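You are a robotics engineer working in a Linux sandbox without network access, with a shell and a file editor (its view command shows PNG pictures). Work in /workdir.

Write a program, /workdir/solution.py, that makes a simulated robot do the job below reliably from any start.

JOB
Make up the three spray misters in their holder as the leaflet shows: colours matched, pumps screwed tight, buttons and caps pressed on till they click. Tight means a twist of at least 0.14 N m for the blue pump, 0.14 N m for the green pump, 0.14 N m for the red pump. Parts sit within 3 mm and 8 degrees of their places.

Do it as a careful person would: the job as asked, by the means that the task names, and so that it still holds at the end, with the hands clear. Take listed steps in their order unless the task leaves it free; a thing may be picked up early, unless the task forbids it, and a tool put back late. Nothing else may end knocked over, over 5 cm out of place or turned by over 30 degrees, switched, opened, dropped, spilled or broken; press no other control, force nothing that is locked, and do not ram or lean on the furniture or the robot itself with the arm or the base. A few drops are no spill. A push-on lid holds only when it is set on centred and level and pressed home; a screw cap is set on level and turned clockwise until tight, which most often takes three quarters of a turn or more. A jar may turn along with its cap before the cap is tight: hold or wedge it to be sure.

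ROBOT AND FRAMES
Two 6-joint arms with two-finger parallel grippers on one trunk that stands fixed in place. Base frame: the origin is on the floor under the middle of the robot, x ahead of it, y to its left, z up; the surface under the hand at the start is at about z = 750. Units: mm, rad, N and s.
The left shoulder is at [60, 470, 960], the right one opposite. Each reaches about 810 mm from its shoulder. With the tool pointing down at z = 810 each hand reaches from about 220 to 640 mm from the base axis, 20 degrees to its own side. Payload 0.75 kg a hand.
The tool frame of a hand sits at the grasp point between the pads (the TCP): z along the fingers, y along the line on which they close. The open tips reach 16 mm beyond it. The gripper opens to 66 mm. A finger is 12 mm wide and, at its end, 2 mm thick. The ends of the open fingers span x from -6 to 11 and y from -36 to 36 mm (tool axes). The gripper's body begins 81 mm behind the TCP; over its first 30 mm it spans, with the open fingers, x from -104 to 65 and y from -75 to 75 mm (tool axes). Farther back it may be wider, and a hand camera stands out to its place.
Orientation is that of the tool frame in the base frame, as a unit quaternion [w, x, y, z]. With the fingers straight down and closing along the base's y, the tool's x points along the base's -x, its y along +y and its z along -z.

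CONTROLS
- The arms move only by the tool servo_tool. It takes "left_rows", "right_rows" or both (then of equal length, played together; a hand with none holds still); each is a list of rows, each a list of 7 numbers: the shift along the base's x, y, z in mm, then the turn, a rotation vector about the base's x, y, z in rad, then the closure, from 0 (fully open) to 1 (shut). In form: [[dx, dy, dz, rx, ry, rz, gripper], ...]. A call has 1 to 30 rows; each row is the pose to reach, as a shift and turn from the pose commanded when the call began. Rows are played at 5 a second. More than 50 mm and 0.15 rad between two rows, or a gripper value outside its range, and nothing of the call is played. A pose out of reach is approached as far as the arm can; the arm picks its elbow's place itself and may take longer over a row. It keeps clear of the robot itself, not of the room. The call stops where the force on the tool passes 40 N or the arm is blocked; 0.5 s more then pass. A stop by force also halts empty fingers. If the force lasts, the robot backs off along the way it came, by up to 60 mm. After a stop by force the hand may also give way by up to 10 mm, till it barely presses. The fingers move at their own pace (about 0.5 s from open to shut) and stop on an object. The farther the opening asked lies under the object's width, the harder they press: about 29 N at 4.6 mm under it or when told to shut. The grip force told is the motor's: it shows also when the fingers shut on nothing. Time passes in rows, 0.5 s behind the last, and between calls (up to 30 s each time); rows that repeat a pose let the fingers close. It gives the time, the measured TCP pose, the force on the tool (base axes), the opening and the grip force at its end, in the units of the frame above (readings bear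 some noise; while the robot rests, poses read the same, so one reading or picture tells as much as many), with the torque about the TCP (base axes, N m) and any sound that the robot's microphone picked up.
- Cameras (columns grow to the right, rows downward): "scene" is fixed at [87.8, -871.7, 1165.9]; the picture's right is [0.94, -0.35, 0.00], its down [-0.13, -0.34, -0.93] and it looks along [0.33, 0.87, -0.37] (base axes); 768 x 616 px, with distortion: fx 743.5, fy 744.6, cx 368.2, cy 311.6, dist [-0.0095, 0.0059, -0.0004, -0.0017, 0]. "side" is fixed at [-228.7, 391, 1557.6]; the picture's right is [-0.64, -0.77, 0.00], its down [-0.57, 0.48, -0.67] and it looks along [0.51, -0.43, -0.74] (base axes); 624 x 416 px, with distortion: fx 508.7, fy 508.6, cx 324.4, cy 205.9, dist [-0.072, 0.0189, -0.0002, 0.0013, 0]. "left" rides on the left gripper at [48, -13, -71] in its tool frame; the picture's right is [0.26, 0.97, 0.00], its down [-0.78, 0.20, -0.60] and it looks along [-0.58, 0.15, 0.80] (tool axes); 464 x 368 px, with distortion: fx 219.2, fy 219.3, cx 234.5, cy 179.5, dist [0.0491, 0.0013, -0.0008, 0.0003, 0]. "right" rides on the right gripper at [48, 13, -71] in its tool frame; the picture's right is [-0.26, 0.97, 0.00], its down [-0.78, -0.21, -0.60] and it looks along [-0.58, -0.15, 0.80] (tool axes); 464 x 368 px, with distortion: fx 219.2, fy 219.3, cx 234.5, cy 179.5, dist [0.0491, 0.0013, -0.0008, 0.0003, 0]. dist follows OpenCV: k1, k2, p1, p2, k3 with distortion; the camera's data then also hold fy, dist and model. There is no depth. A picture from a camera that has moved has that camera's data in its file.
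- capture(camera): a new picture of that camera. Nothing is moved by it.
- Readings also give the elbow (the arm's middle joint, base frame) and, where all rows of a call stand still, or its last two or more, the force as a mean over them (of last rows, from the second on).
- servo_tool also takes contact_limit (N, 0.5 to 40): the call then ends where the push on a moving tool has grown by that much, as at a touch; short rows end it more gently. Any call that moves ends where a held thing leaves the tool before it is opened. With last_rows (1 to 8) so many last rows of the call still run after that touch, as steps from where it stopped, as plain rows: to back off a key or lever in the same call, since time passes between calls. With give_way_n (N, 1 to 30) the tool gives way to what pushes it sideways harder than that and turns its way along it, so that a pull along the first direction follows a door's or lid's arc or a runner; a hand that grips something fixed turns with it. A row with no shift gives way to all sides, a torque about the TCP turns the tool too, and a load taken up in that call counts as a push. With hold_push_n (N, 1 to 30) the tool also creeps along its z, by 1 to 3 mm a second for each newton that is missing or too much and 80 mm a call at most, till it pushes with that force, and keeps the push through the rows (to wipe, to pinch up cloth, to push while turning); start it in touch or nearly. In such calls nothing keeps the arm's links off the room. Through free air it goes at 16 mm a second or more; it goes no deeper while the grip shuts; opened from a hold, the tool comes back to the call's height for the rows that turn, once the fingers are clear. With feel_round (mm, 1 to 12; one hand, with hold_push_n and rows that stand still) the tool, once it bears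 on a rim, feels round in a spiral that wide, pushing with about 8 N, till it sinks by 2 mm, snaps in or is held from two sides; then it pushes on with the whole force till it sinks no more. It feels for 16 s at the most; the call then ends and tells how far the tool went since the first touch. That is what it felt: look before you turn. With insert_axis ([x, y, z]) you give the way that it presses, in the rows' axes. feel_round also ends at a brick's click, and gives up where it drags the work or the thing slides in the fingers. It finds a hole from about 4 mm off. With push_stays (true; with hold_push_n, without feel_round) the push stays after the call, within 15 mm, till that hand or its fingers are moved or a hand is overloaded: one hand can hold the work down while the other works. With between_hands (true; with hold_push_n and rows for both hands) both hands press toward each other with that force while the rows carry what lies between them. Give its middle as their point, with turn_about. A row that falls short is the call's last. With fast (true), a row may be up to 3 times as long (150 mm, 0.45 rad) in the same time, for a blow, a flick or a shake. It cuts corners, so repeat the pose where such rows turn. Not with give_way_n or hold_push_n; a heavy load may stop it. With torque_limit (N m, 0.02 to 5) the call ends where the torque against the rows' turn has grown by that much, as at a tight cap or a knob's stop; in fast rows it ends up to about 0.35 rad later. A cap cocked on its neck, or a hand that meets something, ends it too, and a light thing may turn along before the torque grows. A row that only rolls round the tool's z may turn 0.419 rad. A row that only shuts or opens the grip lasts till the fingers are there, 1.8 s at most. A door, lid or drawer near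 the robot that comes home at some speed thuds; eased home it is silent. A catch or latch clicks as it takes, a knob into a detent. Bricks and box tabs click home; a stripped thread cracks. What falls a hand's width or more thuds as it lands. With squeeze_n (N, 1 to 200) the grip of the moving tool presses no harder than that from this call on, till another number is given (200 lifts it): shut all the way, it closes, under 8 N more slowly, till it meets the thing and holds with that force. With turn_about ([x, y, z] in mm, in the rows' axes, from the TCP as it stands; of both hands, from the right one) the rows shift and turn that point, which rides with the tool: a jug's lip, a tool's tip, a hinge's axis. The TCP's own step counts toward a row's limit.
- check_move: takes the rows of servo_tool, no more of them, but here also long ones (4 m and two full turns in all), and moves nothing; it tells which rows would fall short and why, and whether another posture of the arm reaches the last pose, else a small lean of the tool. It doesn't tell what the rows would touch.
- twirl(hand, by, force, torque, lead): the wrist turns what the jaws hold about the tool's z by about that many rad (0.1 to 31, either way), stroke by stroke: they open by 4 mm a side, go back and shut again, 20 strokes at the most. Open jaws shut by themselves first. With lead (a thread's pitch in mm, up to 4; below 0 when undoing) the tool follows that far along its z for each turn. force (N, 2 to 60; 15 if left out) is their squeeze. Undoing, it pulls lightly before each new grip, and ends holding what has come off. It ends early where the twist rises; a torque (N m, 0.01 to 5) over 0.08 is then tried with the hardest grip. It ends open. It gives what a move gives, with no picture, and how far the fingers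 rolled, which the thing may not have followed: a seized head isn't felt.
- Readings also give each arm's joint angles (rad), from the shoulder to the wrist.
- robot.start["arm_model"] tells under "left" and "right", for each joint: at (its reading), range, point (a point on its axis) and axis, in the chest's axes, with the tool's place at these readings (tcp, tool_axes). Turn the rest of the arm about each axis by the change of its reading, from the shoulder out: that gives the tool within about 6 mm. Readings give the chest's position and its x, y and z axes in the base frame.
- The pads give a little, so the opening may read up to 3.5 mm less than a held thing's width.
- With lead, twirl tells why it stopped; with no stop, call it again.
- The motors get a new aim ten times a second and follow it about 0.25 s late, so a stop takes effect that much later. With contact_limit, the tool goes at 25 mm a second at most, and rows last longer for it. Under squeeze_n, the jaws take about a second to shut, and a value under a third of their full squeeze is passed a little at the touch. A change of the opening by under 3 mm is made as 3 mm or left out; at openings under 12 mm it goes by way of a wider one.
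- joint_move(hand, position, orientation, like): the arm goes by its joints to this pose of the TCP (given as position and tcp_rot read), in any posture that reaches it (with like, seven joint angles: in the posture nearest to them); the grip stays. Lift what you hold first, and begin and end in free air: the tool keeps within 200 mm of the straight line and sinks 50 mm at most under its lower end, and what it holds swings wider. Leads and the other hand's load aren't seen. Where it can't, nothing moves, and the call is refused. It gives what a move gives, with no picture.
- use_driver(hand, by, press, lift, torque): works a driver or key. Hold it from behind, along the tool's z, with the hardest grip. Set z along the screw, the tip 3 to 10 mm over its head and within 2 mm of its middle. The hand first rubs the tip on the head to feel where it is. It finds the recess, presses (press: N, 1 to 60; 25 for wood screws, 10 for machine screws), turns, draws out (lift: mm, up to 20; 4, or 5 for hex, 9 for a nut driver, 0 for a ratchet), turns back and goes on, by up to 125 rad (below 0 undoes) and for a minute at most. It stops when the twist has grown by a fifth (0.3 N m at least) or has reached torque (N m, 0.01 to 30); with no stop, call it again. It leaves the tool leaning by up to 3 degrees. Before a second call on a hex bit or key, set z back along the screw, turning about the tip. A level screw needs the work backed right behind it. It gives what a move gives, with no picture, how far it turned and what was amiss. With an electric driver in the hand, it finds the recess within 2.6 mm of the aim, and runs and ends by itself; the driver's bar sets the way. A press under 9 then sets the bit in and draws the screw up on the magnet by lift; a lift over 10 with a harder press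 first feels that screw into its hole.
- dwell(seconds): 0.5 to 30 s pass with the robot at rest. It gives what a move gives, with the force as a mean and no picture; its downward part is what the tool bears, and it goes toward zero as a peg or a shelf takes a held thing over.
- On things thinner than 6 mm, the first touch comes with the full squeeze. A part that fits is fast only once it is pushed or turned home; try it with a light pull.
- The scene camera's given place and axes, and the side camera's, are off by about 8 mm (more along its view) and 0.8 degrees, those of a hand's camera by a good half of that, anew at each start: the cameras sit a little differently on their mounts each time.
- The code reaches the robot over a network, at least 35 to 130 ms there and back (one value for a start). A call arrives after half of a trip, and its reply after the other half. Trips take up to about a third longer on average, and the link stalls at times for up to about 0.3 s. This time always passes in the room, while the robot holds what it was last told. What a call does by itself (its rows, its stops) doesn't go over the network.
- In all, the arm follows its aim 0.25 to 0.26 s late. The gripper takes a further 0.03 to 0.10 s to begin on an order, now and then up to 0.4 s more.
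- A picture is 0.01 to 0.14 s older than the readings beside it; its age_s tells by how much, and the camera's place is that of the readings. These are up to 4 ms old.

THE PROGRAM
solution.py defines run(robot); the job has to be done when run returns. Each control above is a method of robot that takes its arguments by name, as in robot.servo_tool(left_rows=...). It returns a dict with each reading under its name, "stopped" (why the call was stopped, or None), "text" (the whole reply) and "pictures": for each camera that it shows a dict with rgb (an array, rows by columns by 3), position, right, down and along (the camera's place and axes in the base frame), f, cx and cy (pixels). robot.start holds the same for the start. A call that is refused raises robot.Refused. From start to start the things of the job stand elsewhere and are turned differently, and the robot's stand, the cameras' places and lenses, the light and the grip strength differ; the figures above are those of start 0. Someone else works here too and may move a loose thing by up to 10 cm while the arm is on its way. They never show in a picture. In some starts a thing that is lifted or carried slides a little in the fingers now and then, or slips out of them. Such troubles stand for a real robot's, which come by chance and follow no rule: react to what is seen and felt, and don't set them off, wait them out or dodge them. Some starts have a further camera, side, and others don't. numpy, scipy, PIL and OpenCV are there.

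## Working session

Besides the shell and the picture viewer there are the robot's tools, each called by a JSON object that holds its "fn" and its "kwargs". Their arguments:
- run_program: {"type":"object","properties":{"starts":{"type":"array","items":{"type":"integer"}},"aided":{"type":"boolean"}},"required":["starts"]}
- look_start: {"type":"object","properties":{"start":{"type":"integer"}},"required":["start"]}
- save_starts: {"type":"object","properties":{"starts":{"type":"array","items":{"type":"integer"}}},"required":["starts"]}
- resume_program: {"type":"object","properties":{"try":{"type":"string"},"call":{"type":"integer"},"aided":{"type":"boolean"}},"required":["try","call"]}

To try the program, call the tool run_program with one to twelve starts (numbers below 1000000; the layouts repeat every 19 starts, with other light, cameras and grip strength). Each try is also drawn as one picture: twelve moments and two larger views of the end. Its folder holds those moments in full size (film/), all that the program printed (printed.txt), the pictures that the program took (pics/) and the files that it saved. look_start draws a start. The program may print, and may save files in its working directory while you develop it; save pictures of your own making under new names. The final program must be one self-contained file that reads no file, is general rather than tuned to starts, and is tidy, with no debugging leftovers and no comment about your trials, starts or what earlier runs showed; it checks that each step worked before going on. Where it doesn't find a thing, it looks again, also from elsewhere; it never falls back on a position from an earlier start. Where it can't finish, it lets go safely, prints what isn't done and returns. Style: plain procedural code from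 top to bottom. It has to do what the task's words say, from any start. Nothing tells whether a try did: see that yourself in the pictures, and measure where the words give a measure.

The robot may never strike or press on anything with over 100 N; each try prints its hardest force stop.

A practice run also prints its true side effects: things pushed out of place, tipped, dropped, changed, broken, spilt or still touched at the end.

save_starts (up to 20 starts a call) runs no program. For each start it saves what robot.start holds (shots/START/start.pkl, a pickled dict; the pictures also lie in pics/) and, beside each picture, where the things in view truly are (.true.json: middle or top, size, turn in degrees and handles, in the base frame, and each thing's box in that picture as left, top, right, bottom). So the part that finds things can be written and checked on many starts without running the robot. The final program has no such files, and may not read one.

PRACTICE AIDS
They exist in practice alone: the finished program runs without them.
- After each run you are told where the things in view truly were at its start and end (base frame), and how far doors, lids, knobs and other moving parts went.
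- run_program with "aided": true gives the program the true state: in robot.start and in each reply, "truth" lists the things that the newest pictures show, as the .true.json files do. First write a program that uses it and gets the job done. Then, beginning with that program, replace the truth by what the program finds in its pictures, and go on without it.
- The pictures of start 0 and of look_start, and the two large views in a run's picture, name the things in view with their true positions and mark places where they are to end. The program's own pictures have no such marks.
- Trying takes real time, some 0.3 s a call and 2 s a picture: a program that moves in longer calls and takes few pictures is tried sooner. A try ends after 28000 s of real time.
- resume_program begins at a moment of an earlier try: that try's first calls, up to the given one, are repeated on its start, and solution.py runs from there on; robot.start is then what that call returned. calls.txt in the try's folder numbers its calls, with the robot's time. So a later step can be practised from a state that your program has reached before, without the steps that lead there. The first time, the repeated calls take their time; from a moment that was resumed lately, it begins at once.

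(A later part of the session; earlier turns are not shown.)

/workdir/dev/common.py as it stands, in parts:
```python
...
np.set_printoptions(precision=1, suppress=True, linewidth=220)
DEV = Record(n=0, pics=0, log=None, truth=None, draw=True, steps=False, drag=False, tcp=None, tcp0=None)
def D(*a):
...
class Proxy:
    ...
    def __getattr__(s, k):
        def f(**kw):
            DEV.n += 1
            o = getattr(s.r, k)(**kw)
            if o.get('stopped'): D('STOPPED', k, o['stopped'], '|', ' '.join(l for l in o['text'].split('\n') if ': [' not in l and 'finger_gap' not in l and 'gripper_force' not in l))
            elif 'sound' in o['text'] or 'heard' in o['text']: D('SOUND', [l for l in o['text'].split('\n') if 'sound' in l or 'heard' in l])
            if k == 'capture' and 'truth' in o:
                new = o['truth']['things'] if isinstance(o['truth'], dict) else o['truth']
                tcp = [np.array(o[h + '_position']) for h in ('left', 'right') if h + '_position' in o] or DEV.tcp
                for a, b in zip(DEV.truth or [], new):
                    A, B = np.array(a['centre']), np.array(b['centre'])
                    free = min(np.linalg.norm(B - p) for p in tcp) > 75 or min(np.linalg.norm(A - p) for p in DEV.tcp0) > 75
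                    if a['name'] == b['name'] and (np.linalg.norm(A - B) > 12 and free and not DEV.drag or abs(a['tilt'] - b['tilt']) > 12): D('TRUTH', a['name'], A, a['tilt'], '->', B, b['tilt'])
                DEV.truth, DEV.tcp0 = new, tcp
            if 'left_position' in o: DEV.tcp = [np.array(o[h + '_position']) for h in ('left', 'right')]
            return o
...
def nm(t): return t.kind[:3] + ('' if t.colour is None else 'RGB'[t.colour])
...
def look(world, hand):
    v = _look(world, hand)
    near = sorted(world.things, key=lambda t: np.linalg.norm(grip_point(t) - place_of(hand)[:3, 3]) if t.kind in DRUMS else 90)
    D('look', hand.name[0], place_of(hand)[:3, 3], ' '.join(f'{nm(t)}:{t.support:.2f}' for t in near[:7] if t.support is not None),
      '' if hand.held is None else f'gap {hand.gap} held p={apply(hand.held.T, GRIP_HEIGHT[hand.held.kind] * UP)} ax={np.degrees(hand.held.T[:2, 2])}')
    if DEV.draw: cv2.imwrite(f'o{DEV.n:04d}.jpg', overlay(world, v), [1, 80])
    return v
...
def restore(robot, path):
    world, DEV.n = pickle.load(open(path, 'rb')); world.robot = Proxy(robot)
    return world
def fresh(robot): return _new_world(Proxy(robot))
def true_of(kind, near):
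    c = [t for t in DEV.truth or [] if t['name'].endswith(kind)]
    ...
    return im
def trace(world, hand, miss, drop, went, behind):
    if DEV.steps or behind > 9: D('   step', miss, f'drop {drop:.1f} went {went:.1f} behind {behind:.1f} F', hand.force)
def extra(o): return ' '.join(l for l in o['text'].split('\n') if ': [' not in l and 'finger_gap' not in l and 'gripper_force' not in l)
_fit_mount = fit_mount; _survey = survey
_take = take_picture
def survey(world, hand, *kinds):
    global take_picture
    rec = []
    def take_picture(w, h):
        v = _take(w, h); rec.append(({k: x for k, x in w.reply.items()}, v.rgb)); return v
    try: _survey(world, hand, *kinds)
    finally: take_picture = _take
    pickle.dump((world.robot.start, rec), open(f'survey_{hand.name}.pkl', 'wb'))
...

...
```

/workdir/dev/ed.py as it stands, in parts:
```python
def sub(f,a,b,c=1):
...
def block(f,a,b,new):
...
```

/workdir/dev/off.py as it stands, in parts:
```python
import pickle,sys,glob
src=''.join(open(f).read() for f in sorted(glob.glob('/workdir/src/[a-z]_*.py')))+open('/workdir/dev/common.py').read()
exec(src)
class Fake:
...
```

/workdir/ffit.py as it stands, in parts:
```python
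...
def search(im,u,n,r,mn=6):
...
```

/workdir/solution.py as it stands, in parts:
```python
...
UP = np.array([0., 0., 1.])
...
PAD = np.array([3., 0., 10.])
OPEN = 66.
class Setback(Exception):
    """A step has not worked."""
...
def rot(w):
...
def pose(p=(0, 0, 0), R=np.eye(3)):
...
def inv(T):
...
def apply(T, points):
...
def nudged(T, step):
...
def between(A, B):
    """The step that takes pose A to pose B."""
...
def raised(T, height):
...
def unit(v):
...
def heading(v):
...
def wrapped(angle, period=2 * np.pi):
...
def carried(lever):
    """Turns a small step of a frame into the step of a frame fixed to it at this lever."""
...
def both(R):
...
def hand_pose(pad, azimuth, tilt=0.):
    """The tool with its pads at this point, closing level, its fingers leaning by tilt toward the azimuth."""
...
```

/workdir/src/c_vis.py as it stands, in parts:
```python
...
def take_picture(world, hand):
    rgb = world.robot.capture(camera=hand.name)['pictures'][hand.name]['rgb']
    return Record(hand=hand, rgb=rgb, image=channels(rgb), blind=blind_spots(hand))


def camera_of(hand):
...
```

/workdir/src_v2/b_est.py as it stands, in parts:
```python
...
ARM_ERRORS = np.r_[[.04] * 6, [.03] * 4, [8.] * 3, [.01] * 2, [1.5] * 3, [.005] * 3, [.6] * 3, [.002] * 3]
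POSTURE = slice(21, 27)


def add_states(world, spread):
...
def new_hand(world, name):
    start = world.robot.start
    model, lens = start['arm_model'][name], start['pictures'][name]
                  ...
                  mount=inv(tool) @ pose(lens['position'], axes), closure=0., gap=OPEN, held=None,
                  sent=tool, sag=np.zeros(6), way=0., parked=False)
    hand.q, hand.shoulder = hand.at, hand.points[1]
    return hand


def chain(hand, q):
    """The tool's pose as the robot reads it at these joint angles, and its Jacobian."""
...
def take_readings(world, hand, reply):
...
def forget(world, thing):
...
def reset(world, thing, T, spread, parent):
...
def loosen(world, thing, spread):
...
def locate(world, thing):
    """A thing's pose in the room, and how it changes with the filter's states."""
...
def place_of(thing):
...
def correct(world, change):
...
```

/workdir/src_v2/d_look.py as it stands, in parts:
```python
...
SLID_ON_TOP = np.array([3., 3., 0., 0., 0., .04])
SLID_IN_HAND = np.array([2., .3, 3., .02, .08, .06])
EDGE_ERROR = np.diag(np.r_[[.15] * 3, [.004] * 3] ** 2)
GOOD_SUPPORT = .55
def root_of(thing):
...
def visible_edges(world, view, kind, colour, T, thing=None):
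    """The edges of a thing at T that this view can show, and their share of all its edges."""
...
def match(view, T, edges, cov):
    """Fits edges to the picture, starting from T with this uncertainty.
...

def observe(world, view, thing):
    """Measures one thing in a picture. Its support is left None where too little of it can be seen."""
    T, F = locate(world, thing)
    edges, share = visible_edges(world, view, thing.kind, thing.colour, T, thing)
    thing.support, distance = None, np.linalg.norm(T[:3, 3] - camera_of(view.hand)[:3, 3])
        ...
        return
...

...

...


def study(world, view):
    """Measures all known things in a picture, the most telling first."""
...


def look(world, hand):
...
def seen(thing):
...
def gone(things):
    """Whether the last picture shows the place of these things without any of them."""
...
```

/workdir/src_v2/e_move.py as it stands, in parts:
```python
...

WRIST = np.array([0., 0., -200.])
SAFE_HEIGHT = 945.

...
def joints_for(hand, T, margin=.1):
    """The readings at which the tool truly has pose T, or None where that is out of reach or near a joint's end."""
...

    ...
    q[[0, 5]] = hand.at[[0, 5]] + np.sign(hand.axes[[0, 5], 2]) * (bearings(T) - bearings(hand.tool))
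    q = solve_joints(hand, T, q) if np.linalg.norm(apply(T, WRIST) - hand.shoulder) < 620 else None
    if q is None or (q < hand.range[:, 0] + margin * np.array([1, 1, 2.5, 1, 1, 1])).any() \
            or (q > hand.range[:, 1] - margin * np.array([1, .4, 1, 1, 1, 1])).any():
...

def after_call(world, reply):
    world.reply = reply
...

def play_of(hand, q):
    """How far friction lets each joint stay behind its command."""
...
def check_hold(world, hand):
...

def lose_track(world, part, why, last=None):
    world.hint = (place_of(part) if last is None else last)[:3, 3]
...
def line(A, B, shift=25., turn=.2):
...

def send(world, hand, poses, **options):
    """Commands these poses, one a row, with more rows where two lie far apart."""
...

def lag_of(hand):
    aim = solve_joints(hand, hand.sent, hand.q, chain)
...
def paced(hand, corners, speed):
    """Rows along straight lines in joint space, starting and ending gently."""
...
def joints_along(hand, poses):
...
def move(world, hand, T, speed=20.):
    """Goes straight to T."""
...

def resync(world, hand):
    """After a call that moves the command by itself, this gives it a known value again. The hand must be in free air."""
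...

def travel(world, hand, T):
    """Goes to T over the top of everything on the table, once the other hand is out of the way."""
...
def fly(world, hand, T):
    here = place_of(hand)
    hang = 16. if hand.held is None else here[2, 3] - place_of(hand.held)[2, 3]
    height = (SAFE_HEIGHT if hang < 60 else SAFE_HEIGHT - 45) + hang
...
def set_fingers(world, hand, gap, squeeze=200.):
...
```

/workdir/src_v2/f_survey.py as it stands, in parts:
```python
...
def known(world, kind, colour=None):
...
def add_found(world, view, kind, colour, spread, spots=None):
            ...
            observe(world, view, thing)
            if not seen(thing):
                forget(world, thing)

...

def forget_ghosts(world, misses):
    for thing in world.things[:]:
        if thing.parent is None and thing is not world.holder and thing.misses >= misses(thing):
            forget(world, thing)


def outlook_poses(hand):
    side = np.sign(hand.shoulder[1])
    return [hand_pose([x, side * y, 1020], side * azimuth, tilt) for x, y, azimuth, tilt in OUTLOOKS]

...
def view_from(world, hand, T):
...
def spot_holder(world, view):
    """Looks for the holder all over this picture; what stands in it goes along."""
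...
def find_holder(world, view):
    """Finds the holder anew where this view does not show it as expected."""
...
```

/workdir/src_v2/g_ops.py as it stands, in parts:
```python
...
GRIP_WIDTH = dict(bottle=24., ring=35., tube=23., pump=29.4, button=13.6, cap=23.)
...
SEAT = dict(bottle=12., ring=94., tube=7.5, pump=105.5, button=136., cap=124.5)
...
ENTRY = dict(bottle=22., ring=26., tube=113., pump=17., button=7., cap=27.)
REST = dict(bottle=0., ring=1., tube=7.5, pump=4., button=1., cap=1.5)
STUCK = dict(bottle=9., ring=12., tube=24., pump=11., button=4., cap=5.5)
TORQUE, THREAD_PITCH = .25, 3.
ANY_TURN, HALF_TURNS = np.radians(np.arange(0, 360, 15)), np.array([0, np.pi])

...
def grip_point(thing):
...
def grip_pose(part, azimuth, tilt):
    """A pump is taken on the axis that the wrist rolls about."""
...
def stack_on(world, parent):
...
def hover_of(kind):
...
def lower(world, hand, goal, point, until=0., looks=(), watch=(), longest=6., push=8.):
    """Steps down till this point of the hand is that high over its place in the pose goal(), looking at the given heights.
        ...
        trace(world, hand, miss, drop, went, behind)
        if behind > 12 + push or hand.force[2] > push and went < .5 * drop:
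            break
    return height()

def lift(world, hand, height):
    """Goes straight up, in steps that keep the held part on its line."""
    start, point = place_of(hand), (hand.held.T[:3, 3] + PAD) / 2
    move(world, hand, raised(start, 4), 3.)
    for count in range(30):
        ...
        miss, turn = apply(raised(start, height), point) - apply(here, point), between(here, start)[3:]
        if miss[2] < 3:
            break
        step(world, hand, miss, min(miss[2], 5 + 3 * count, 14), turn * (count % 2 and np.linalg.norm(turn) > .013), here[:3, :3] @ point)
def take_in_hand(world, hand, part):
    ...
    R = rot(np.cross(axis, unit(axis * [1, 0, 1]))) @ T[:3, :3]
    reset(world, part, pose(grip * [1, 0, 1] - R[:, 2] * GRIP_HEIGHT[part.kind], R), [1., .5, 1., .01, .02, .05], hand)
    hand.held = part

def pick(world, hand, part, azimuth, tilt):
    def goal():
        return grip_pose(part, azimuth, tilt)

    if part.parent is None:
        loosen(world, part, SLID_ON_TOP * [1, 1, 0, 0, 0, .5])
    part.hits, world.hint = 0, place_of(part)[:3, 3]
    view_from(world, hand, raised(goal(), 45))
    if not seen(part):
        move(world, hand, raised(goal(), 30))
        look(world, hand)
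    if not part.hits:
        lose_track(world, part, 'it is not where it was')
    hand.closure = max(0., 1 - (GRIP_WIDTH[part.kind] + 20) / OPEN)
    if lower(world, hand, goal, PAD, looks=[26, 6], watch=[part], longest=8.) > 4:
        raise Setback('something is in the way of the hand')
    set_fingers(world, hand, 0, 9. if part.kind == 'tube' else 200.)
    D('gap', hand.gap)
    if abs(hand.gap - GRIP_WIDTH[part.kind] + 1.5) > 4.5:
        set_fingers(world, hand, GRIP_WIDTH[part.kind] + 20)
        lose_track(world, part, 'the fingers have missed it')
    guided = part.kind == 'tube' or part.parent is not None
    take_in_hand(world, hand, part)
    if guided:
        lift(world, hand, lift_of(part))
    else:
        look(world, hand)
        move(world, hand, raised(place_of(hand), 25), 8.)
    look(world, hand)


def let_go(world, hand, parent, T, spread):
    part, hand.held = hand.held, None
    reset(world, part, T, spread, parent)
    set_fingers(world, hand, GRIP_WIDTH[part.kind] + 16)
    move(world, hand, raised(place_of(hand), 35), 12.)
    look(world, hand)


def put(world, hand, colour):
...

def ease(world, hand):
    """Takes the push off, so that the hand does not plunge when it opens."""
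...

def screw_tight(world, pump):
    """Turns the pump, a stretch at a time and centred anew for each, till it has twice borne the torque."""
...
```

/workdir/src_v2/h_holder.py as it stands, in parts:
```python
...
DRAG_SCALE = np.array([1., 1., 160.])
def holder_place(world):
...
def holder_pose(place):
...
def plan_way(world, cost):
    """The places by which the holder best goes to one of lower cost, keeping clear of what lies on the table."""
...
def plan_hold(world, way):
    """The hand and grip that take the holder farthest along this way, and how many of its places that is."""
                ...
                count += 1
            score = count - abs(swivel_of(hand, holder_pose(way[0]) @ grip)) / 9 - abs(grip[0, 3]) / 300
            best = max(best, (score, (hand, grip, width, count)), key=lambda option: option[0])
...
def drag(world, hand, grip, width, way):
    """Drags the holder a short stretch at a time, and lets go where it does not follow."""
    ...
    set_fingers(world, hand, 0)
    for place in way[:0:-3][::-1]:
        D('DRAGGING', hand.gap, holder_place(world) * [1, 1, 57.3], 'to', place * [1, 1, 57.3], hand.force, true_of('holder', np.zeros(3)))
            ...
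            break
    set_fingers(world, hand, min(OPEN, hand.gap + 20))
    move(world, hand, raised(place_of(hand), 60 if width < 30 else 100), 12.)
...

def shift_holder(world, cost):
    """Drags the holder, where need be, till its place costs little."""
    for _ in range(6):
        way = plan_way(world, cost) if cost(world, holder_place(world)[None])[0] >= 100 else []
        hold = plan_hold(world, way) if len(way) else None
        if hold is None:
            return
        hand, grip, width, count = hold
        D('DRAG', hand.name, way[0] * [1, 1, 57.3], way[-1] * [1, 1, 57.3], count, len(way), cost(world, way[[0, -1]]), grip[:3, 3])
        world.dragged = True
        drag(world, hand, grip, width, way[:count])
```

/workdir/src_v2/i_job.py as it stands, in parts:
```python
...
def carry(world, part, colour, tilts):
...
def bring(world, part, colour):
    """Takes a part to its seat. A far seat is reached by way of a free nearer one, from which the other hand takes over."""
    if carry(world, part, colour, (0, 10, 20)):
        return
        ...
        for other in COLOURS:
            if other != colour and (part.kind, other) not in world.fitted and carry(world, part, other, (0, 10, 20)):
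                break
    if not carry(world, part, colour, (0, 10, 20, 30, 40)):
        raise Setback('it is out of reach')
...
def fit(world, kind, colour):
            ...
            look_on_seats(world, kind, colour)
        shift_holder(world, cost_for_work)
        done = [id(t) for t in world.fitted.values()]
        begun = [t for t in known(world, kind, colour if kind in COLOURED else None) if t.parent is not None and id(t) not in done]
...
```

```bash
cd /workdir && rm -rf src_v3 && cp -r src src_v3 && cat > /tmp/e1.py <<'E'
exec(open('/workdir/dev/ed.py').read())
# ---- reach
sub('src/b_est.py', "sent=tool, sag=np.zeros(6), way=0., parked=False)\n    hand.q, hand.shoulder = hand.at, hand.points[1]\n",
 "sent=tool, sag=np.zeros(6), way=0., rub=0., parked=False)\n    hand.q, hand.shoulder, hand.range[2, 0] = hand.at, hand.points[1], LEAST_ELBOW\n"
 "    hand.span = np.linalg.norm(apply(chain(hand, hand.range[:, 0])[0], WRIST) - hand.shoulder)\n")
sub('src/b_est.py', "POSTURE = slice(21, 27)\n", "POSTURE = slice(21, 27)\nWRIST, LEAST_ELBOW = np.array([0., 0., -200.]), .34\n")
sub('src/e_move.py', "WRIST = np.array([0., 0., -200.])\n", "")
sub('src/e_move.py', "< 620 else None", "< hand.span + 25 else None")
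sub('src/e_move.py', "[1, 1, 2.5, 1, 1, 1]", "[1, 1, 1.5, 1, 1, 1]")
block('src/e_move.py', "def after_call", "def play_of", '''def listen(world, reply):
    world.clicks += bool(re.search(r'heard:.*(snap|click)', reply['text']))
    return reply


def after_call(world, reply):
    world.reply = listen(world, reply)
    for hand in world.hands:
        take_readings(world, hand, reply)
    return reply


''')
sub('src/c_vis.py', "world.robot.capture(camera=hand.name)[", "listen(world, world.robot.capture(camera=hand.name))[")
block('src/e_move.py', "def send(", "def lag_of", '''def bent(hand, T):
    """The command T, drawn in where it would stretch the arm."""
    arm = apply(T, WRIST) - hand.shoulder
    share = np.sqrt(max(hand.span ** 2 - arm[2] ** 2, 0)) / np.hypot(*arm[:2])
    return nudged(T, np.r_[arm[:2] * min(0, share - 1), 0, 0, 0, 0])


def send(world, hand, poses, **options):
    """Commands these poses, one a row, with more rows where two lie far apart."""
    hand.parked = False
    poses = [bent(hand, T) for T in poses]
    poses = [T for A, B in zip([hand.sent] + poses, poses) for T in line(A, B, 48., .145)]
    for first in range(0, len(poses), 30):
        batch = poses[first:first + 30]
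        rows = np.round([[*between(hand.sent, T), hand.closure] for T in batch], 5).tolist()
        reply = after_call(world, world.robot.servo_tool(**{hand.name + '_rows': rows}, **options))
        short = 'out of reach' in reply['text']
        hand.sent = chain(hand, hand.q)[0] if reply['stopped'] else chain(hand, hand.q + hand.sag)[0] if short else batch[-1]
        check_hold(world, hand)
        if reply['stopped'] or short:
            raise Setback(reply['stopped'] or 'the arm has fallen short')


''')
block('src/e_move.py', "def resync(", "def travel", '''def haul(world, hand, T):
    """Goes a short way to T against a steady drag: the command keeps its lead."""
    lag, corners = lag_of(hand), [q for q in joints_along(hand, [T]) if q is not None]
    poses = [chain(hand, q + lag)[0] for q in paced(hand, corners, 8.)]
    send(world, hand, poses + poses[-1:])


''')
sub('src/e_move.py', "    here = place_of(hand)\n    hang =", "    here, hand.rub = place_of(hand), 9.\n    hang =")
sub('src/e_move.py', "def lose_track", "def lose_track")

# ---- looking
block('src/d_look.py', "def observe(", "def study(", '''def picture_error(thing, ray):
    """A held part looks the same in every picture, so each further one tells less of its distance and lean."""
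    if root_of(thing).kind != 'hand':
        return EDGE_ERROR
    depth = np.r_[unit(ray) * 14 / GRIP_WIDTH[thing.kind], 0, 0, 0]
    return EDGE_ERROR + (np.outer(depth, depth) + np.diag([0, 0, 0, 1, 1, 1]) * .012 ** 2) * (1 + thing.hits) ** 2


def observe(world, view, thing):
    """Measures one thing in a picture. Its support is left None where too little of it can be seen."""
    T, F = locate(world, thing)
    edges, share = visible_edges(world, view, thing.kind, thing.colour, T, thing)
    thing.support, ray = None, T[:3, 3] - camera_of(view.hand)[:3, 3]
    if len(edges) < 12 or share < (.15 if thing.kind == 'holder' else .3) or np.linalg.norm(ray) > 520:
        return
    tool, G = locate(world, view.hand)
    F = F - carried(T[:3, 3] - tool[:3, 3]) @ G
    slide = SLID_IN_HAND if root_of(thing).kind == 'hand' else SLID_ON_TOP * (1 if thing.parent is None else .3)
    cov, slack = F @ world.cov @ F.T, F[:, thing.states] * slide ** 2 @ F[:, thing.states].T
    step, info, pull, thing.support = match(view, T, edges, cov + slack + EDGE_ERROR)
    if thing.support < GOOD_SUPPORT:
        thing.misses += thing.support < .35 and np.linalg.norm(ray) < 400
        return

    def misfit(prior):
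        prior = prior + picture_error(thing, ray)
        A = np.eye(6) + info @ prior
        return np.linalg.slogdet(A)[1] - pull @ prior @ np.linalg.solve(A, pull)

    if misfit(cov) > misfit(cov + slack) + 12:
        loosen(world, thing, slide)
        cov, thing.hits = cov + slack, thing.hits * (thing is not view.hand.held)
    gain = world.cov @ F.T @ np.linalg.inv(np.eye(6) + info @ (cov + picture_error(thing, ray)))
    world.cov = world.cov - gain @ info @ F @ world.cov
    world.cov = (world.cov + world.cov.T) / 2
    correct(world, gain @ pull)
    thing.hits, thing.misses = thing.hits + 1, 0


def find_in_hand(world, view):
    """Tries whether the held part has pivoted or slid between the pads."""
    part, tool = view.hand.held, place_of(view.hand)
    best = (part.support + .12, None)
    for angle in np.radians(np.arange(-32, 33, 8)):
        T = pose(PAD, rot([0, angle, 0])) @ pose(-PAD) @ part.T
        edges, _ = visible_edges(world, view, part.kind, part.colour, tool @ T, part)
        if len(edges) >= 12:
            spread = both(tool[:3, :3]) * SLID_IN_HAND * [1, 1, 1.5, 1, .6, 1]
            step, _, _, support = match(view, tool @ T, edges, spread @ spread.T + EDGE_ERROR)
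            best = max(best, (support - .15 * abs(angle), inv(tool) @ nudged(tool @ T, step)), key=lambda fit: fit[0])
    if best[0] > GOOD_SUPPORT and best[1] is not None:
        D('PIVOT', nm(part), part.support, best[0], between(part.T, best[1]) * [1, 1, 1, 57, 57, 57])
        reset(world, part, best[1], SLID_IN_HAND, view.hand)
        part.hits = 0
        observe(world, view, part)


''')
sub('src/d_look.py', "        observe(world, view, thing)\n    return view", "        observe(world, view, thing)\n        if thing is view.hand.held and thing.support is not None and thing.support < .7:\n            find_in_hand(world, view)\n    return view")

# ---- duplicates
block('src/f_survey.py', "def forget_ghosts", "def outlook_poses", '''def forget_ghosts(world, misses):
    """Forgets the loose things that were missed that often, and those that are known twice."""
    for thing in sorted(world.things, key=lambda t: t.hits):
        twins = [t for t in known(world, thing.kind) if np.linalg.norm(place_of(t)[:3, 3] - place_of(thing)[:3, 3]) < 13]
        if thing.parent is None and thing is not world.holder and (thing.misses >= misses(thing) or len(twins) > 1):
            forget(world, thing)


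''')
sub('src/f_survey.py', "            if not seen(thing):\n                forget(world, thing)", "            if not seen(thing) or sum(np.linalg.norm((place_of(t) - thing.T)[:2, 3]) < 13 for t in known(world, kind)) > 1:\n                forget(world, thing)")

# ---- picking and placing
sub('src/g_ops.py', "TORQUE, THREAD_PITCH = .25, 3.\n", "# Where a part is aimed in one try after another: along the camera's way, which pictures tell worst, and across it.\nASIDES = [(0., 0.), (0., 0.), (.9, 0.), (-.9, 0.), (0., .8), (0., -.8), (1.7, 0.), (-1.7, 0.)]\n")
sub('src/g_ops.py', '''        if behind > 12 + push or hand.force[2] > push and went < .5 * drop:
            break
''', '''        if went > .7 * drop:
            hand.rub = (hand.rub + hand.force[2]) / 2
        if behind > 12 + push or hand.force[2] > push + max(0, hand.rub - 3) and went < .5 * drop:
            break
''')
sub('src/g_ops.py', '''    """Goes straight up, in steps that keep the held part on its line."""
    start, point = place_of(hand), (hand.held.T[:3, 3] + PAD) / 2
''', '''    """Goes straight up, in steps that keep the held part on its line. It ends early at a click."""
    start, point, clicks = place_of(hand), (hand.held.T[:3, 3] + PAD) / 2, world.clicks
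''')
sub('src/g_ops.py', "        if miss[2] < 3:\n", "        if miss[2] < 3 or world.clicks > clicks:\n")
sub('src/g_ops.py', "[1., .5, 1., .01, .02, .05], hand)\n    hand.held = part", "[1., .5, .8, .01, .02, .05], hand)\n    hand.held, part.hits = part, 0")
block('src/g_ops.py', "    def goal():\n        return place_of(parent) @ pose([*aside, 0])", "def ease(", '''    def goal():
        T = place_of(parent) @ local @ inv(part.T)
        return nudged(T, np.r_[aside @ [np.cross(T[:3, 1], UP), T[:3, 1]] * [1, 1, 0], 0, 0, 0])

    aside, entry, clicks, snaps = np.zeros(2), ENTRY[kind], world.clicks, kind in ('button', 'cap')
    if parent is not world.holder:
        loosen(world, parent, [.3, .3, 0, .003, .003, .01])
    view = view_from(world, hand, raised(goal(), hover_of(kind)))
    stand = [world.holder] + stack_on(world, parent)
    if not any(map(seen, stand)) and any(thing.support is not None for thing in stand):
        find_holder(world, view)
        raise Setback('the holder has been moved')
    for aside in np.array(ASIDES):
        height = lower(world, hand, goal, part.T[:3, 3], entry + 1, [entry + 14, entry + 5], stand)
        if height < entry + 3:
            D('GATE', nm(part), round(height, 1), gate(world, hand, goal, parent))
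            height = lower(world, hand, goal, part.T[:3, 3], REST[kind], [entry + 2] + [14.] * (kind == 'cap'), longest=8. if kind == 'tube' else 3.)
        D('LOWERED', nm(part), round(height, 1), hand.force, aside, round(hand.rub, 1))
        if snaps and height < STUCK[kind] and world.clicks == clicks:
            height = lower(world, hand, goal, part.T[:3, 3], -8., longest=2., push=26.)
            D('PRESSED', round(height, 1), hand.force)
        if world.clicks == clicks if snaps else height > STUCK[kind]:
            ease(world, hand)
            if world.clicks == clicks:
                lift(world, hand, entry + 15 - height)
            if world.clicks == clicks or not snaps:
                loosen(world, part, SLID_IN_HAND / 4)
                look(world, hand)
                continue
            lower(world, hand, goal, part.T[:3, 3], 0.)
        part.clicked = snaps
        ease(world, hand)
        let_go(world, hand, parent, raised(local, 5. * (kind == 'pump')), [.5, .5, 2.5, .02, .02, .03])
        return
    raise Setback('it does not go onto its seat')


''')
block('src/g_ops.py', "def screw_tight", None, '''# ---------------------------------------------------------------- screwing

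STROKE, THREAD_PITCH = 3.8, 3.
# The twist that is aimed at and the least that counts, both with room for the wrist's friction over the 0.14 N m asked for.
TWIST, LEAST_TWIST = .25, .21


def twist_of(world, hand):
    return world.reply[hand.name + '_ft_torque'][2]


def roll(world, hand, angle, rests=0, **options):
    """Rolls the tool clockwise about its own axis, following the thread down."""
    turns = np.linspace(0, angle, int(angle / .1) + 2)[1:]
    poses = [hand.sent @ pose([0, 0, turn * THREAD_PITCH / (2 * np.pi)], rot(turn * UP)) for turn in turns]
    send(world, hand, poses + poses[-1:] * rests, **options)


def stroke(world, hand):
    """Turns what the fingers hold by a stroke or till it resists. Gives the twist that it has then borne twice at rest."""
    lead = between(chain(hand, hand.q)[0], hand.sent)
    try:
        for _ in range(3):
            if twist_of(world, hand) < .15:
                roll(world, hand, STROKE / 3, torque_limit=.18)
        if twist_of(world, hand) < .15:
            return 0.
    except Setback as stop:
        if 'torque' not in str(stop):
            raise
        send(world, hand, [nudged(hand.sent, lead * [1, 1, 1, 1, 1, 0])] * 3)
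    twists = [0., 0.]
    while len(twists) < 14 and sorted(twists)[-2] < TWIST:
        roll(world, hand, .035, 2)
        twists.append(twist_of(world, hand))
    D('TWISTS', np.array(twists[2:]) * 100)
    return sorted(twists)[-2]


def screw_tight(world, pump):
    """Turns the pump, centred anew for each stroke, till it is down on its seat and bears the twist."""
    def effort(hand):
        return max(np.linalg.norm((grip_point(pump) - hand.shoulder)[:2]), 500 + 10 * hand.parked)

    def goal():
        return grip_pose(pump, heading(grip_point(pump) - hand.shoulder) + STROKE / 2, 0.)

    for hand in sorted(world.hands, key=effort):
        if joints_for(hand, raised(goal(), 10.)) is not None:
            break
    else:
        raise Setback('no hand reaches it upright')
    stand, borne = [world.holder] + stack_on(world, pump.parent), 0.
    for _ in range(9):
        view = view_from(world, hand, raised(goal(), 26))
        D('SCREW', hand.name, borne, pump.support, pump.T[:3, 3], true_of('pump', grip_point(pump)), holder_place(world) * [1, 1, 57.3])
        if gone(stand):
            find_holder(world, view)
            raise Setback('the holder has been moved')
        if borne >= LEAST_TWIST and seen(pump) and pump.T[2, 3] < SEAT['pump'] + 2:
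            return
        hand.closure = 1 - 46 / OPEN
        if lower(world, hand, goal, PAD, looks=[16, 6], watch=stand) > 4:
            raise Setback('something is in the way of the hand')
        set_fingers(world, hand, 0)
        borne = stroke(world, hand) if abs(hand.gap - GRIP_WIDTH['pump']) < 4.5 else 0.
        set_fingers(world, hand, 46)
        loosen(world, pump, [0, 0, 1.5, 0, 0, 0])
    raise Setback('it does not get tight')


''')

# ---- dragging
sub('src/h_holder.py', "- abs(grip[0, 3]) / 300", "- (count > 2) * count * abs(grip[0, 3]) / 170")
block('src/h_holder.py', "    for place in way[:0:-3][::-1]:", "    set_fingers(world, hand, min(OPEN", '''    for _ in range(len(way) + 6):
        gaps = np.linalg.norm((way - holder_place(world)) * DRAG_SCALE, axis=1)
        aim, lead = way[min(gaps.argmin() + 2, len(way) - 1)], between(chain(hand, hand.q)[0], hand.sent)
        D('DRAGGING', hand.gap, holder_place(world) * [1, 1, 57.3], 'to', aim * [1, 1, 57.3], hand.force, lead[:3], holder.support, true_of('holder', np.zeros(3)))
        if gaps[-1] < 9 or gaps.min() > 35 or abs(hand.gap - width) > 6 or np.hypot(*lead[:2]) > 28:
            break
        held = inv(place_of(holder)) @ place_of(hand)
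        level = pose([*held[:2, 3], grip[2, 3] + 1], rot(wrapped(heading(held[:3, 1]) - heading(grip[:3, 1])) * UP) @ grip[:3, :3])
        haul(world, hand, holder_pose(aim) @ level)
        now = place_of(hand) @ inv(held)
        reset(world, holder, holder_pose([*now[:2, 3], heading(now[:3, 0])]), [3., 3., 0, 0, 0, .05], None)
        view = look(world, hand)
        if holder.support is not None and not (seen(holder) or spot_holder(world, view)):
            break
    move(world, hand, place_of(hand))
''')
block('src/h_holder.py', "def shift_holder", None, '''def shift_holder(world, cost):
    """Drags the holder, where need be, till its place costs little or no longer gets better."""
    costs = [np.inf, np.inf]
    for _ in range(6):
        costs.append(cost(world, holder_place(world)[None])[0])
        way = plan_way(world, cost) if 100 <= costs[-1] < costs[-3] - 10 else []
        hold = plan_hold(world, way) if len(way) else None
        if hold is None:
            break
        hand, grip, width, count = hold
        D('DRAG', hand.name, way[0] * [1, 1, 57.3], way[-1] * [1, 1, 57.3], count, len(way), cost(world, way[[0, -1]]), grip[:3, 3])
        world.dragged = True
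        drag(world, hand, grip, width, way[:count])
    world.settled = holder_place(world)


''')
sub('src/i_job.py', "        shift_holder(world, cost_for_work)\n", "        if np.linalg.norm((holder_place(world) - world.settled) * DRAG_SCALE) > 15:\n            shift_holder(world, cost_for_work)\n")
sub('src/i_job.py', "carry(world, part, colour, (0, 10, 20)):", "carry(world, part, colour, (0, 8, 16)):")
sub('src/i_job.py', "carry(world, part, other, (0, 10, 20)):", "carry(world, part, other, (0, 8, 16)):")
sub('src/i_job.py', "(0, 10, 20, 30, 40)", "(0, 8, 16, 22, 28, 34, 40)")

# ---- dev
sub('dev/common.py', "            DEV.n += 1\n", "            DEV.n += 1\n            if DEV.n > DEV.cap: raise RuntimeError('too many calls')\n")
sub('dev/common.py', "DEV = Record(n=0,", "DEV = Record(cap=2300, n=0,")
sub('dev/common.py', "            elif 'sound' in o['text']", "            elif 'reach' in o['text'] or 'short' in o['text']: D('TEXT', k, extra(o))\n            elif 'sound' in o['text']")
block('dev/common.py', "def trace(", "def extra", '''def trace(world, hand, miss, drop, went, behind):
    out = unit((place_of(hand)[:3, 3] - hand.shoulder) * [1, 1, 0])
    D('   step', np.array([miss @ out, miss @ np.cross(UP, out), miss[2]]), f'drop {drop:.1f} went {went:.1f} behind {behind:.1f} F', hand.force)
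def gate(world, hand, goal, parent):
    part = hand.held; T = place_of(hand); ax = np.array([np.cross(T[:3, 1], UP), T[:3, 1], UP])
    miss = ax @ (apply(goal(), part.T[:3, 3]) - place_of(part)[:3, 3])
    a, b = true_of(part.kind, place_of(part)[:3, 3]), true_of('bottle', place_of(parent)[:3, 3])
    if a is None or b is None or parent.kind != 'bottle' or np.linalg.norm(np.array(a[0][:2]) - b[0][:2]) > 20 or DEV.at < DEV.n - 6: return f'miss {miss}'
    return f'miss {miss} bias {DEV.bias}'
''')
sub('dev/common.py', "    if DEV.draw: cv2", '''    if hand.held is not None and hand.held.kind != 'bottle' and DEV.truth:
        part = hand.held; T = place_of(hand); ax = np.array([np.cross(T[:3, 1], UP), T[:3, 1], UP]); P = place_of(part)
        bs = [t for t in known(world, 'bottle') if np.linalg.norm(place_of(t)[:2, 3] - P[:2, 3]) < 15]
        a, b = true_of(part.kind, P[:3, 3]), true_of('bottle', P[:3, 3])
        if bs and a and b and np.linalg.norm(np.array(a[0][:2]) - b[0][:2]) < 20:
            mid = dict(ring=4.6, tube=57.5, pump=18.5, button=7.4, cap=14.8)[part.kind]
            DEV.bias, DEV.at = ax @ (apply(P, mid * UP) - apply(place_of(bs[0]), 60 * UP) - np.array(a[0]) + b[0]), DEV.n
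            D('   bias', nm(part), DEV.bias, a[2], b[2])
    if DEV.draw: cv2''')
sub('dev/common.py', "DEV = Record(cap=2300,", "DEV = Record(cap=2300, at=-9, bias=None,")
E
python /tmp/e1.py && ./build.sh full && OMP_NUM_THREADS=1 python - <<'E'
exec(open('/workdir/dev/off.py').read())
w=_new_world(Fake(0))
for h in w.hands:
    print(h.span)
    for e in (.28,.34,.42,.5,.61,.7):
        q=h.at.copy(); q[2]=e; print(e,np.linalg.norm(apply(chain(h,q)[0],WRIST)-h.shoulder))
    T=hand_pose([400,0,900],.5); print(np.cross(T[:3,1],UP),T[:3,0])
E
grep -n "check_hold\|def run" solution.py
```

```text
604.3985175760739
0.28 605.307634321823
0.34 604.2782781544389
0.42 602.0601891501127
0.5 598.8790262874134
0.61 592.9420237007764
0.7 586.7498488958331
[ 0.9  0.5 -0. ] [-0.9 -0.5 -0. ]
604.2137339875137
0.28 605.3183821735192
0.34 604.2904340351348
0.42 602.0742019869963
0.5 598.8948699883372
0.61 592.9603367505462
0.7 586.7701360565325
[ 0.9  0.5 -0. ] [-0.9 -0.5 -0. ]
762:def check_hold(world, hand):
799:        check_hold(world, hand)
1704:def run(robot):
1778:def run(robot):
```

```bash
cd /workdir && cat > /tmp/e2.py <<'E'
exec(open('/workdir/dev/ed.py').read())
sub('src/b_est.py', "-200.]), .34", "-200.]), .4")
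sub('src/e_move.py', "[1, 1, 1.5, 1, 1, 1]", "[1, 1, 1.1, 1, 1, 1]")
sub('dev/common.py', "world.robot = Proxy(robot)\n", "world.robot = Proxy(robot)\n    for h in world.hands:\n        if not hasattr(h, 'span'): h.span, h.rub, h.range[2, 0] = 602.7, 0., .4\n")
E
python /tmp/e2.py && ./build.sh full && OMP_NUM_THREADS=1 python dev/t_drag.py 017_start{1,2,3,7,12,14,15,19,27,32} | cut -c1-220
```

```text
017_start1 cost_for_work [441.5  20.9 101.9] 375 8 ('left', array([-3. , 37.8, 36. ]), 8) edge 210.0 0.3 [[677.0, 587.0, 501.0], [558.0, 618.0, 687.0]]
017_start1 cost_for_work [371.5 -29.1 119.1] 0 0 None edge 210.0 0.3 [[688.0, 588.0, 488.0], [500.0, 535.0, 586.0]]
017_start1 cost_for_leaving [371.5 -29.1 119.1] 291 6 ('left', array([-3. , 37.8, 36. ]), 6) edge 210.0 0.7 [[688.0, 588.0, 488.0], [500.0, 535.0, 586.0]]
017_start1 cost_for_leaving [421.5  10.9 107.6] 0 0 None edge 210.0 0.7 [[677.0, 582.0, 490.0], [545.0, 598.0, 661.0]]
017_start2 cost_for_work [423.8 -33.7 123.5] 64 0 None edge 210.0 0.0 [[721.0, 621.0, 521.0], [543.0, 563.0, 600.0]]
017_start2 cost_for_leaving [423.8 -33.7 123.5] 0 0 None edge 210.0 0.0 [[721.0, 621.0, 521.0], [543.0, 563.0, 600.0]]
017_start3 cost_for_work [ 492.7 -113.2   34. ] 787 13 ('right', array([ 3. , 37.8, 36. ]), 13) edge 310.0 0.3 [[723.0, 721.0, 732.0], [462.0, 561.0, 661.0]]
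017_start3 cost_for_work [ 372.7 -133.2   85.6] 0 0 None edge 310.0 0.3 [[764.0, 677.0, 594.0], [383.0, 456.0, 539.0]]
017_start3 cost_for_leaving [ 372.7 -133.2   85.6] 397 11 ('right', array([ 3. , 37.8, 36. ]), 11) edge 310.0 0.5 [[764.0, 677.0, 594.0], [383.0, 456.0, 539.0]]
017_start3 cost_for_leaving [ 472.7 -123.2   45.5] 0 0 None edge 310.0 0.5 [[743.0, 718.0, 706.0], [439.0, 539.0, 638.0]]
017_start7 cost_for_work [ 459.6 -113.9  -84.7] 317 6 ('right', array([-3. , 37.8, 36. ]), 6) edge 255.0 0.2 [[625.0, 710.0, 799.0], [603.0, 539.0, 487.0]]
017_start7 cost_for_work [ 409.6 -133.9  -67.5] 0 0 None edge 255.0 0.2 [[600.0, 699.0, 798.0], [534.0, 489.0, 463.0]]
017_start7 cost_for_leaving [ 409.6 -133.9  -67.5] 194 4 ('right', array([-3. , 37.8, 36. ]), 4) edge 255.0 0.5 [[600.0, 699.0, 798.0], [534.0, 489.0, 463.0]]
017_start7 cost_for_leaving [ 439.6 -123.9  -78.9] 0 0 None edge 255.0 0.5 [[615.0, 707.0, 801.0], [576.0, 518.0, 474.0]]
017_start12 cost_for_work [457.   -7.4  71.9] 436 15 ('right', array([-97. ,  37.8,  36. ]), 15) edge 245.0 0.3 [[675.0, 616.0, 569.0], [517.0, 608.0, 702.0]]
017_start12 cost_for_work [327.  -57.4  71.9] 0 0 None edge 245.0 0.3 [[662.0, 587.0, 521.0], [394.0, 490.0, 588.0]]
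017_start12 cost_for_leaving [327.  -57.4  71.9] 450 13 ('right', array([ 3. , 37.8, 36. ]), 13) edge 245.0 0.8 [[662.0, 587.0, 521.0], [394.0, 490.0, 588.0]]
017_start12 cost_for_leaving [437.  -17.4  71.9] 0 0 None edge 245.0 0.8 [[673.0, 612.0, 561.0], [495.0, 587.0, 682.0]]
017_start14 cost_for_work [ 413.3 -100.8 -101. ] 267 4 ('right', array([-3. , 37.8, 36. ]), 4) edge 210.0 0.2 [[606.0, 675.0, 751.0], [600.0, 514.0, 434.0]]
017_start14 cost_for_work [ 393.3 -130.8  -83.8] 20 0 None edge 210.0 0.2 [[598.0, 689.0, 782.0], [548.0, 480.0, 424.0]]
017_start14 cost_for_leaving [ 393.3 -130.8  -83.8] 41 0 None edge 210.0 0.2 [[598.0, 689.0, 782.0], [548.0, 480.0, 424.0]]
017_start15 cost_for_work [414.9  96.5 130.5] 453 11 ('left', array([-3. , 37.8, 36. ]), 11) edge 210.0 0.3 [[615.0, 515.0, 415.0], [641.0, 664.0, 700.0]]
017_start15 cost_for_work [324.9  46.5 124.8] 24 0 None edge 210.0 0.3 [[600.0, 500.0, 400.0], [536.0, 576.0, 630.0]]
017_start15 cost_for_leaving [324.9  46.5 124.8] 341 8 ('left', array([-3. , 37.8, 36. ]), 8) edge 210.0 0.7 [[600.0, 500.0, 400.0], [536.0, 576.0, 630.0]]
017_start15 cost_for_leaving [394.9  86.5 124.8] 0 0 None edge 210.0 0.7 [[608.0, 509.0, 409.0], [610.0, 645.0, 692.0]]
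017_start19 cost_for_work [339.  -25.2 -70.4] 4 0 None edge 200.0 0.0 [[471.0, 569.0, 668.0], [596.0, 529.0, 474.0]]
017_start19 cost_for_leaving [339.  -25.2 -70.4] 0 0 None edge 200.0 0.0 [[471.0, 569.0, 668.0], [596.0, 529.0, 474.0]]
017_start27 cost_for_work [497.8  47.9  -8. ] 663 23 ('left', array([ 3. , 37.8, 36. ]), 17) edge 310.0 0.3 [[527.0, 605.0, 689.0], [635.0, 682.0, 740.0]]
017_start27 cost_for_work [357.8  -2.1 -93.9] 77 0 None edge 310.0 0.3 [[484.0, 561.0, 644.0], [646.0, 557.0, 472.0]]
017_start27 cost_for_leaving [357.8  -2.1 -93.9] 478 15 ('left', array([ 3. , 37.8, 36. ]), 15) edge 310.0 0.6 [[484.0, 561.0, 644.0], [646.0, 557.0, 472.0]]
017_start27 cost_for_leaving [477.8  37.9 -19.4] 0 0 None edge 310.0 0.6 [[511.0, 599.0, 690.0], [635.0, 662.0, 703.0]]
017_start32 cost_for_work [ 476.5   99.3 -105.9] 506 16 ('left', array([-97. ,  37.8,  36. ]), 16) edge 255.0 0.3 [[527.0, 562.0, 612.0], [801.0, 707.0, 614.0]]
017_start32 cost_for_work [ 346.5   19.3 -117.4] 46 0 None edge 255.0 0.3 [[496.0, 538.0, 595.0], [667.0, 567.0, 467.0]]
017_start32 cost_for_leaving [ 346.5   19.3 -117.4] 490 14 ('left', array([-3. , 37.8, 36. ]), 14) edge 255.0 0.8 [[496.0, 538.0, 595.0], [667.0, 567.0, 467.0]]
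017_start32 cost_for_leaving [ 456.5   89.3 -111.6] 0 0 None edge 255.0 0.8 [[525.0, 554.0, 599.0], [784.0, 687.0, 590.0]]
```

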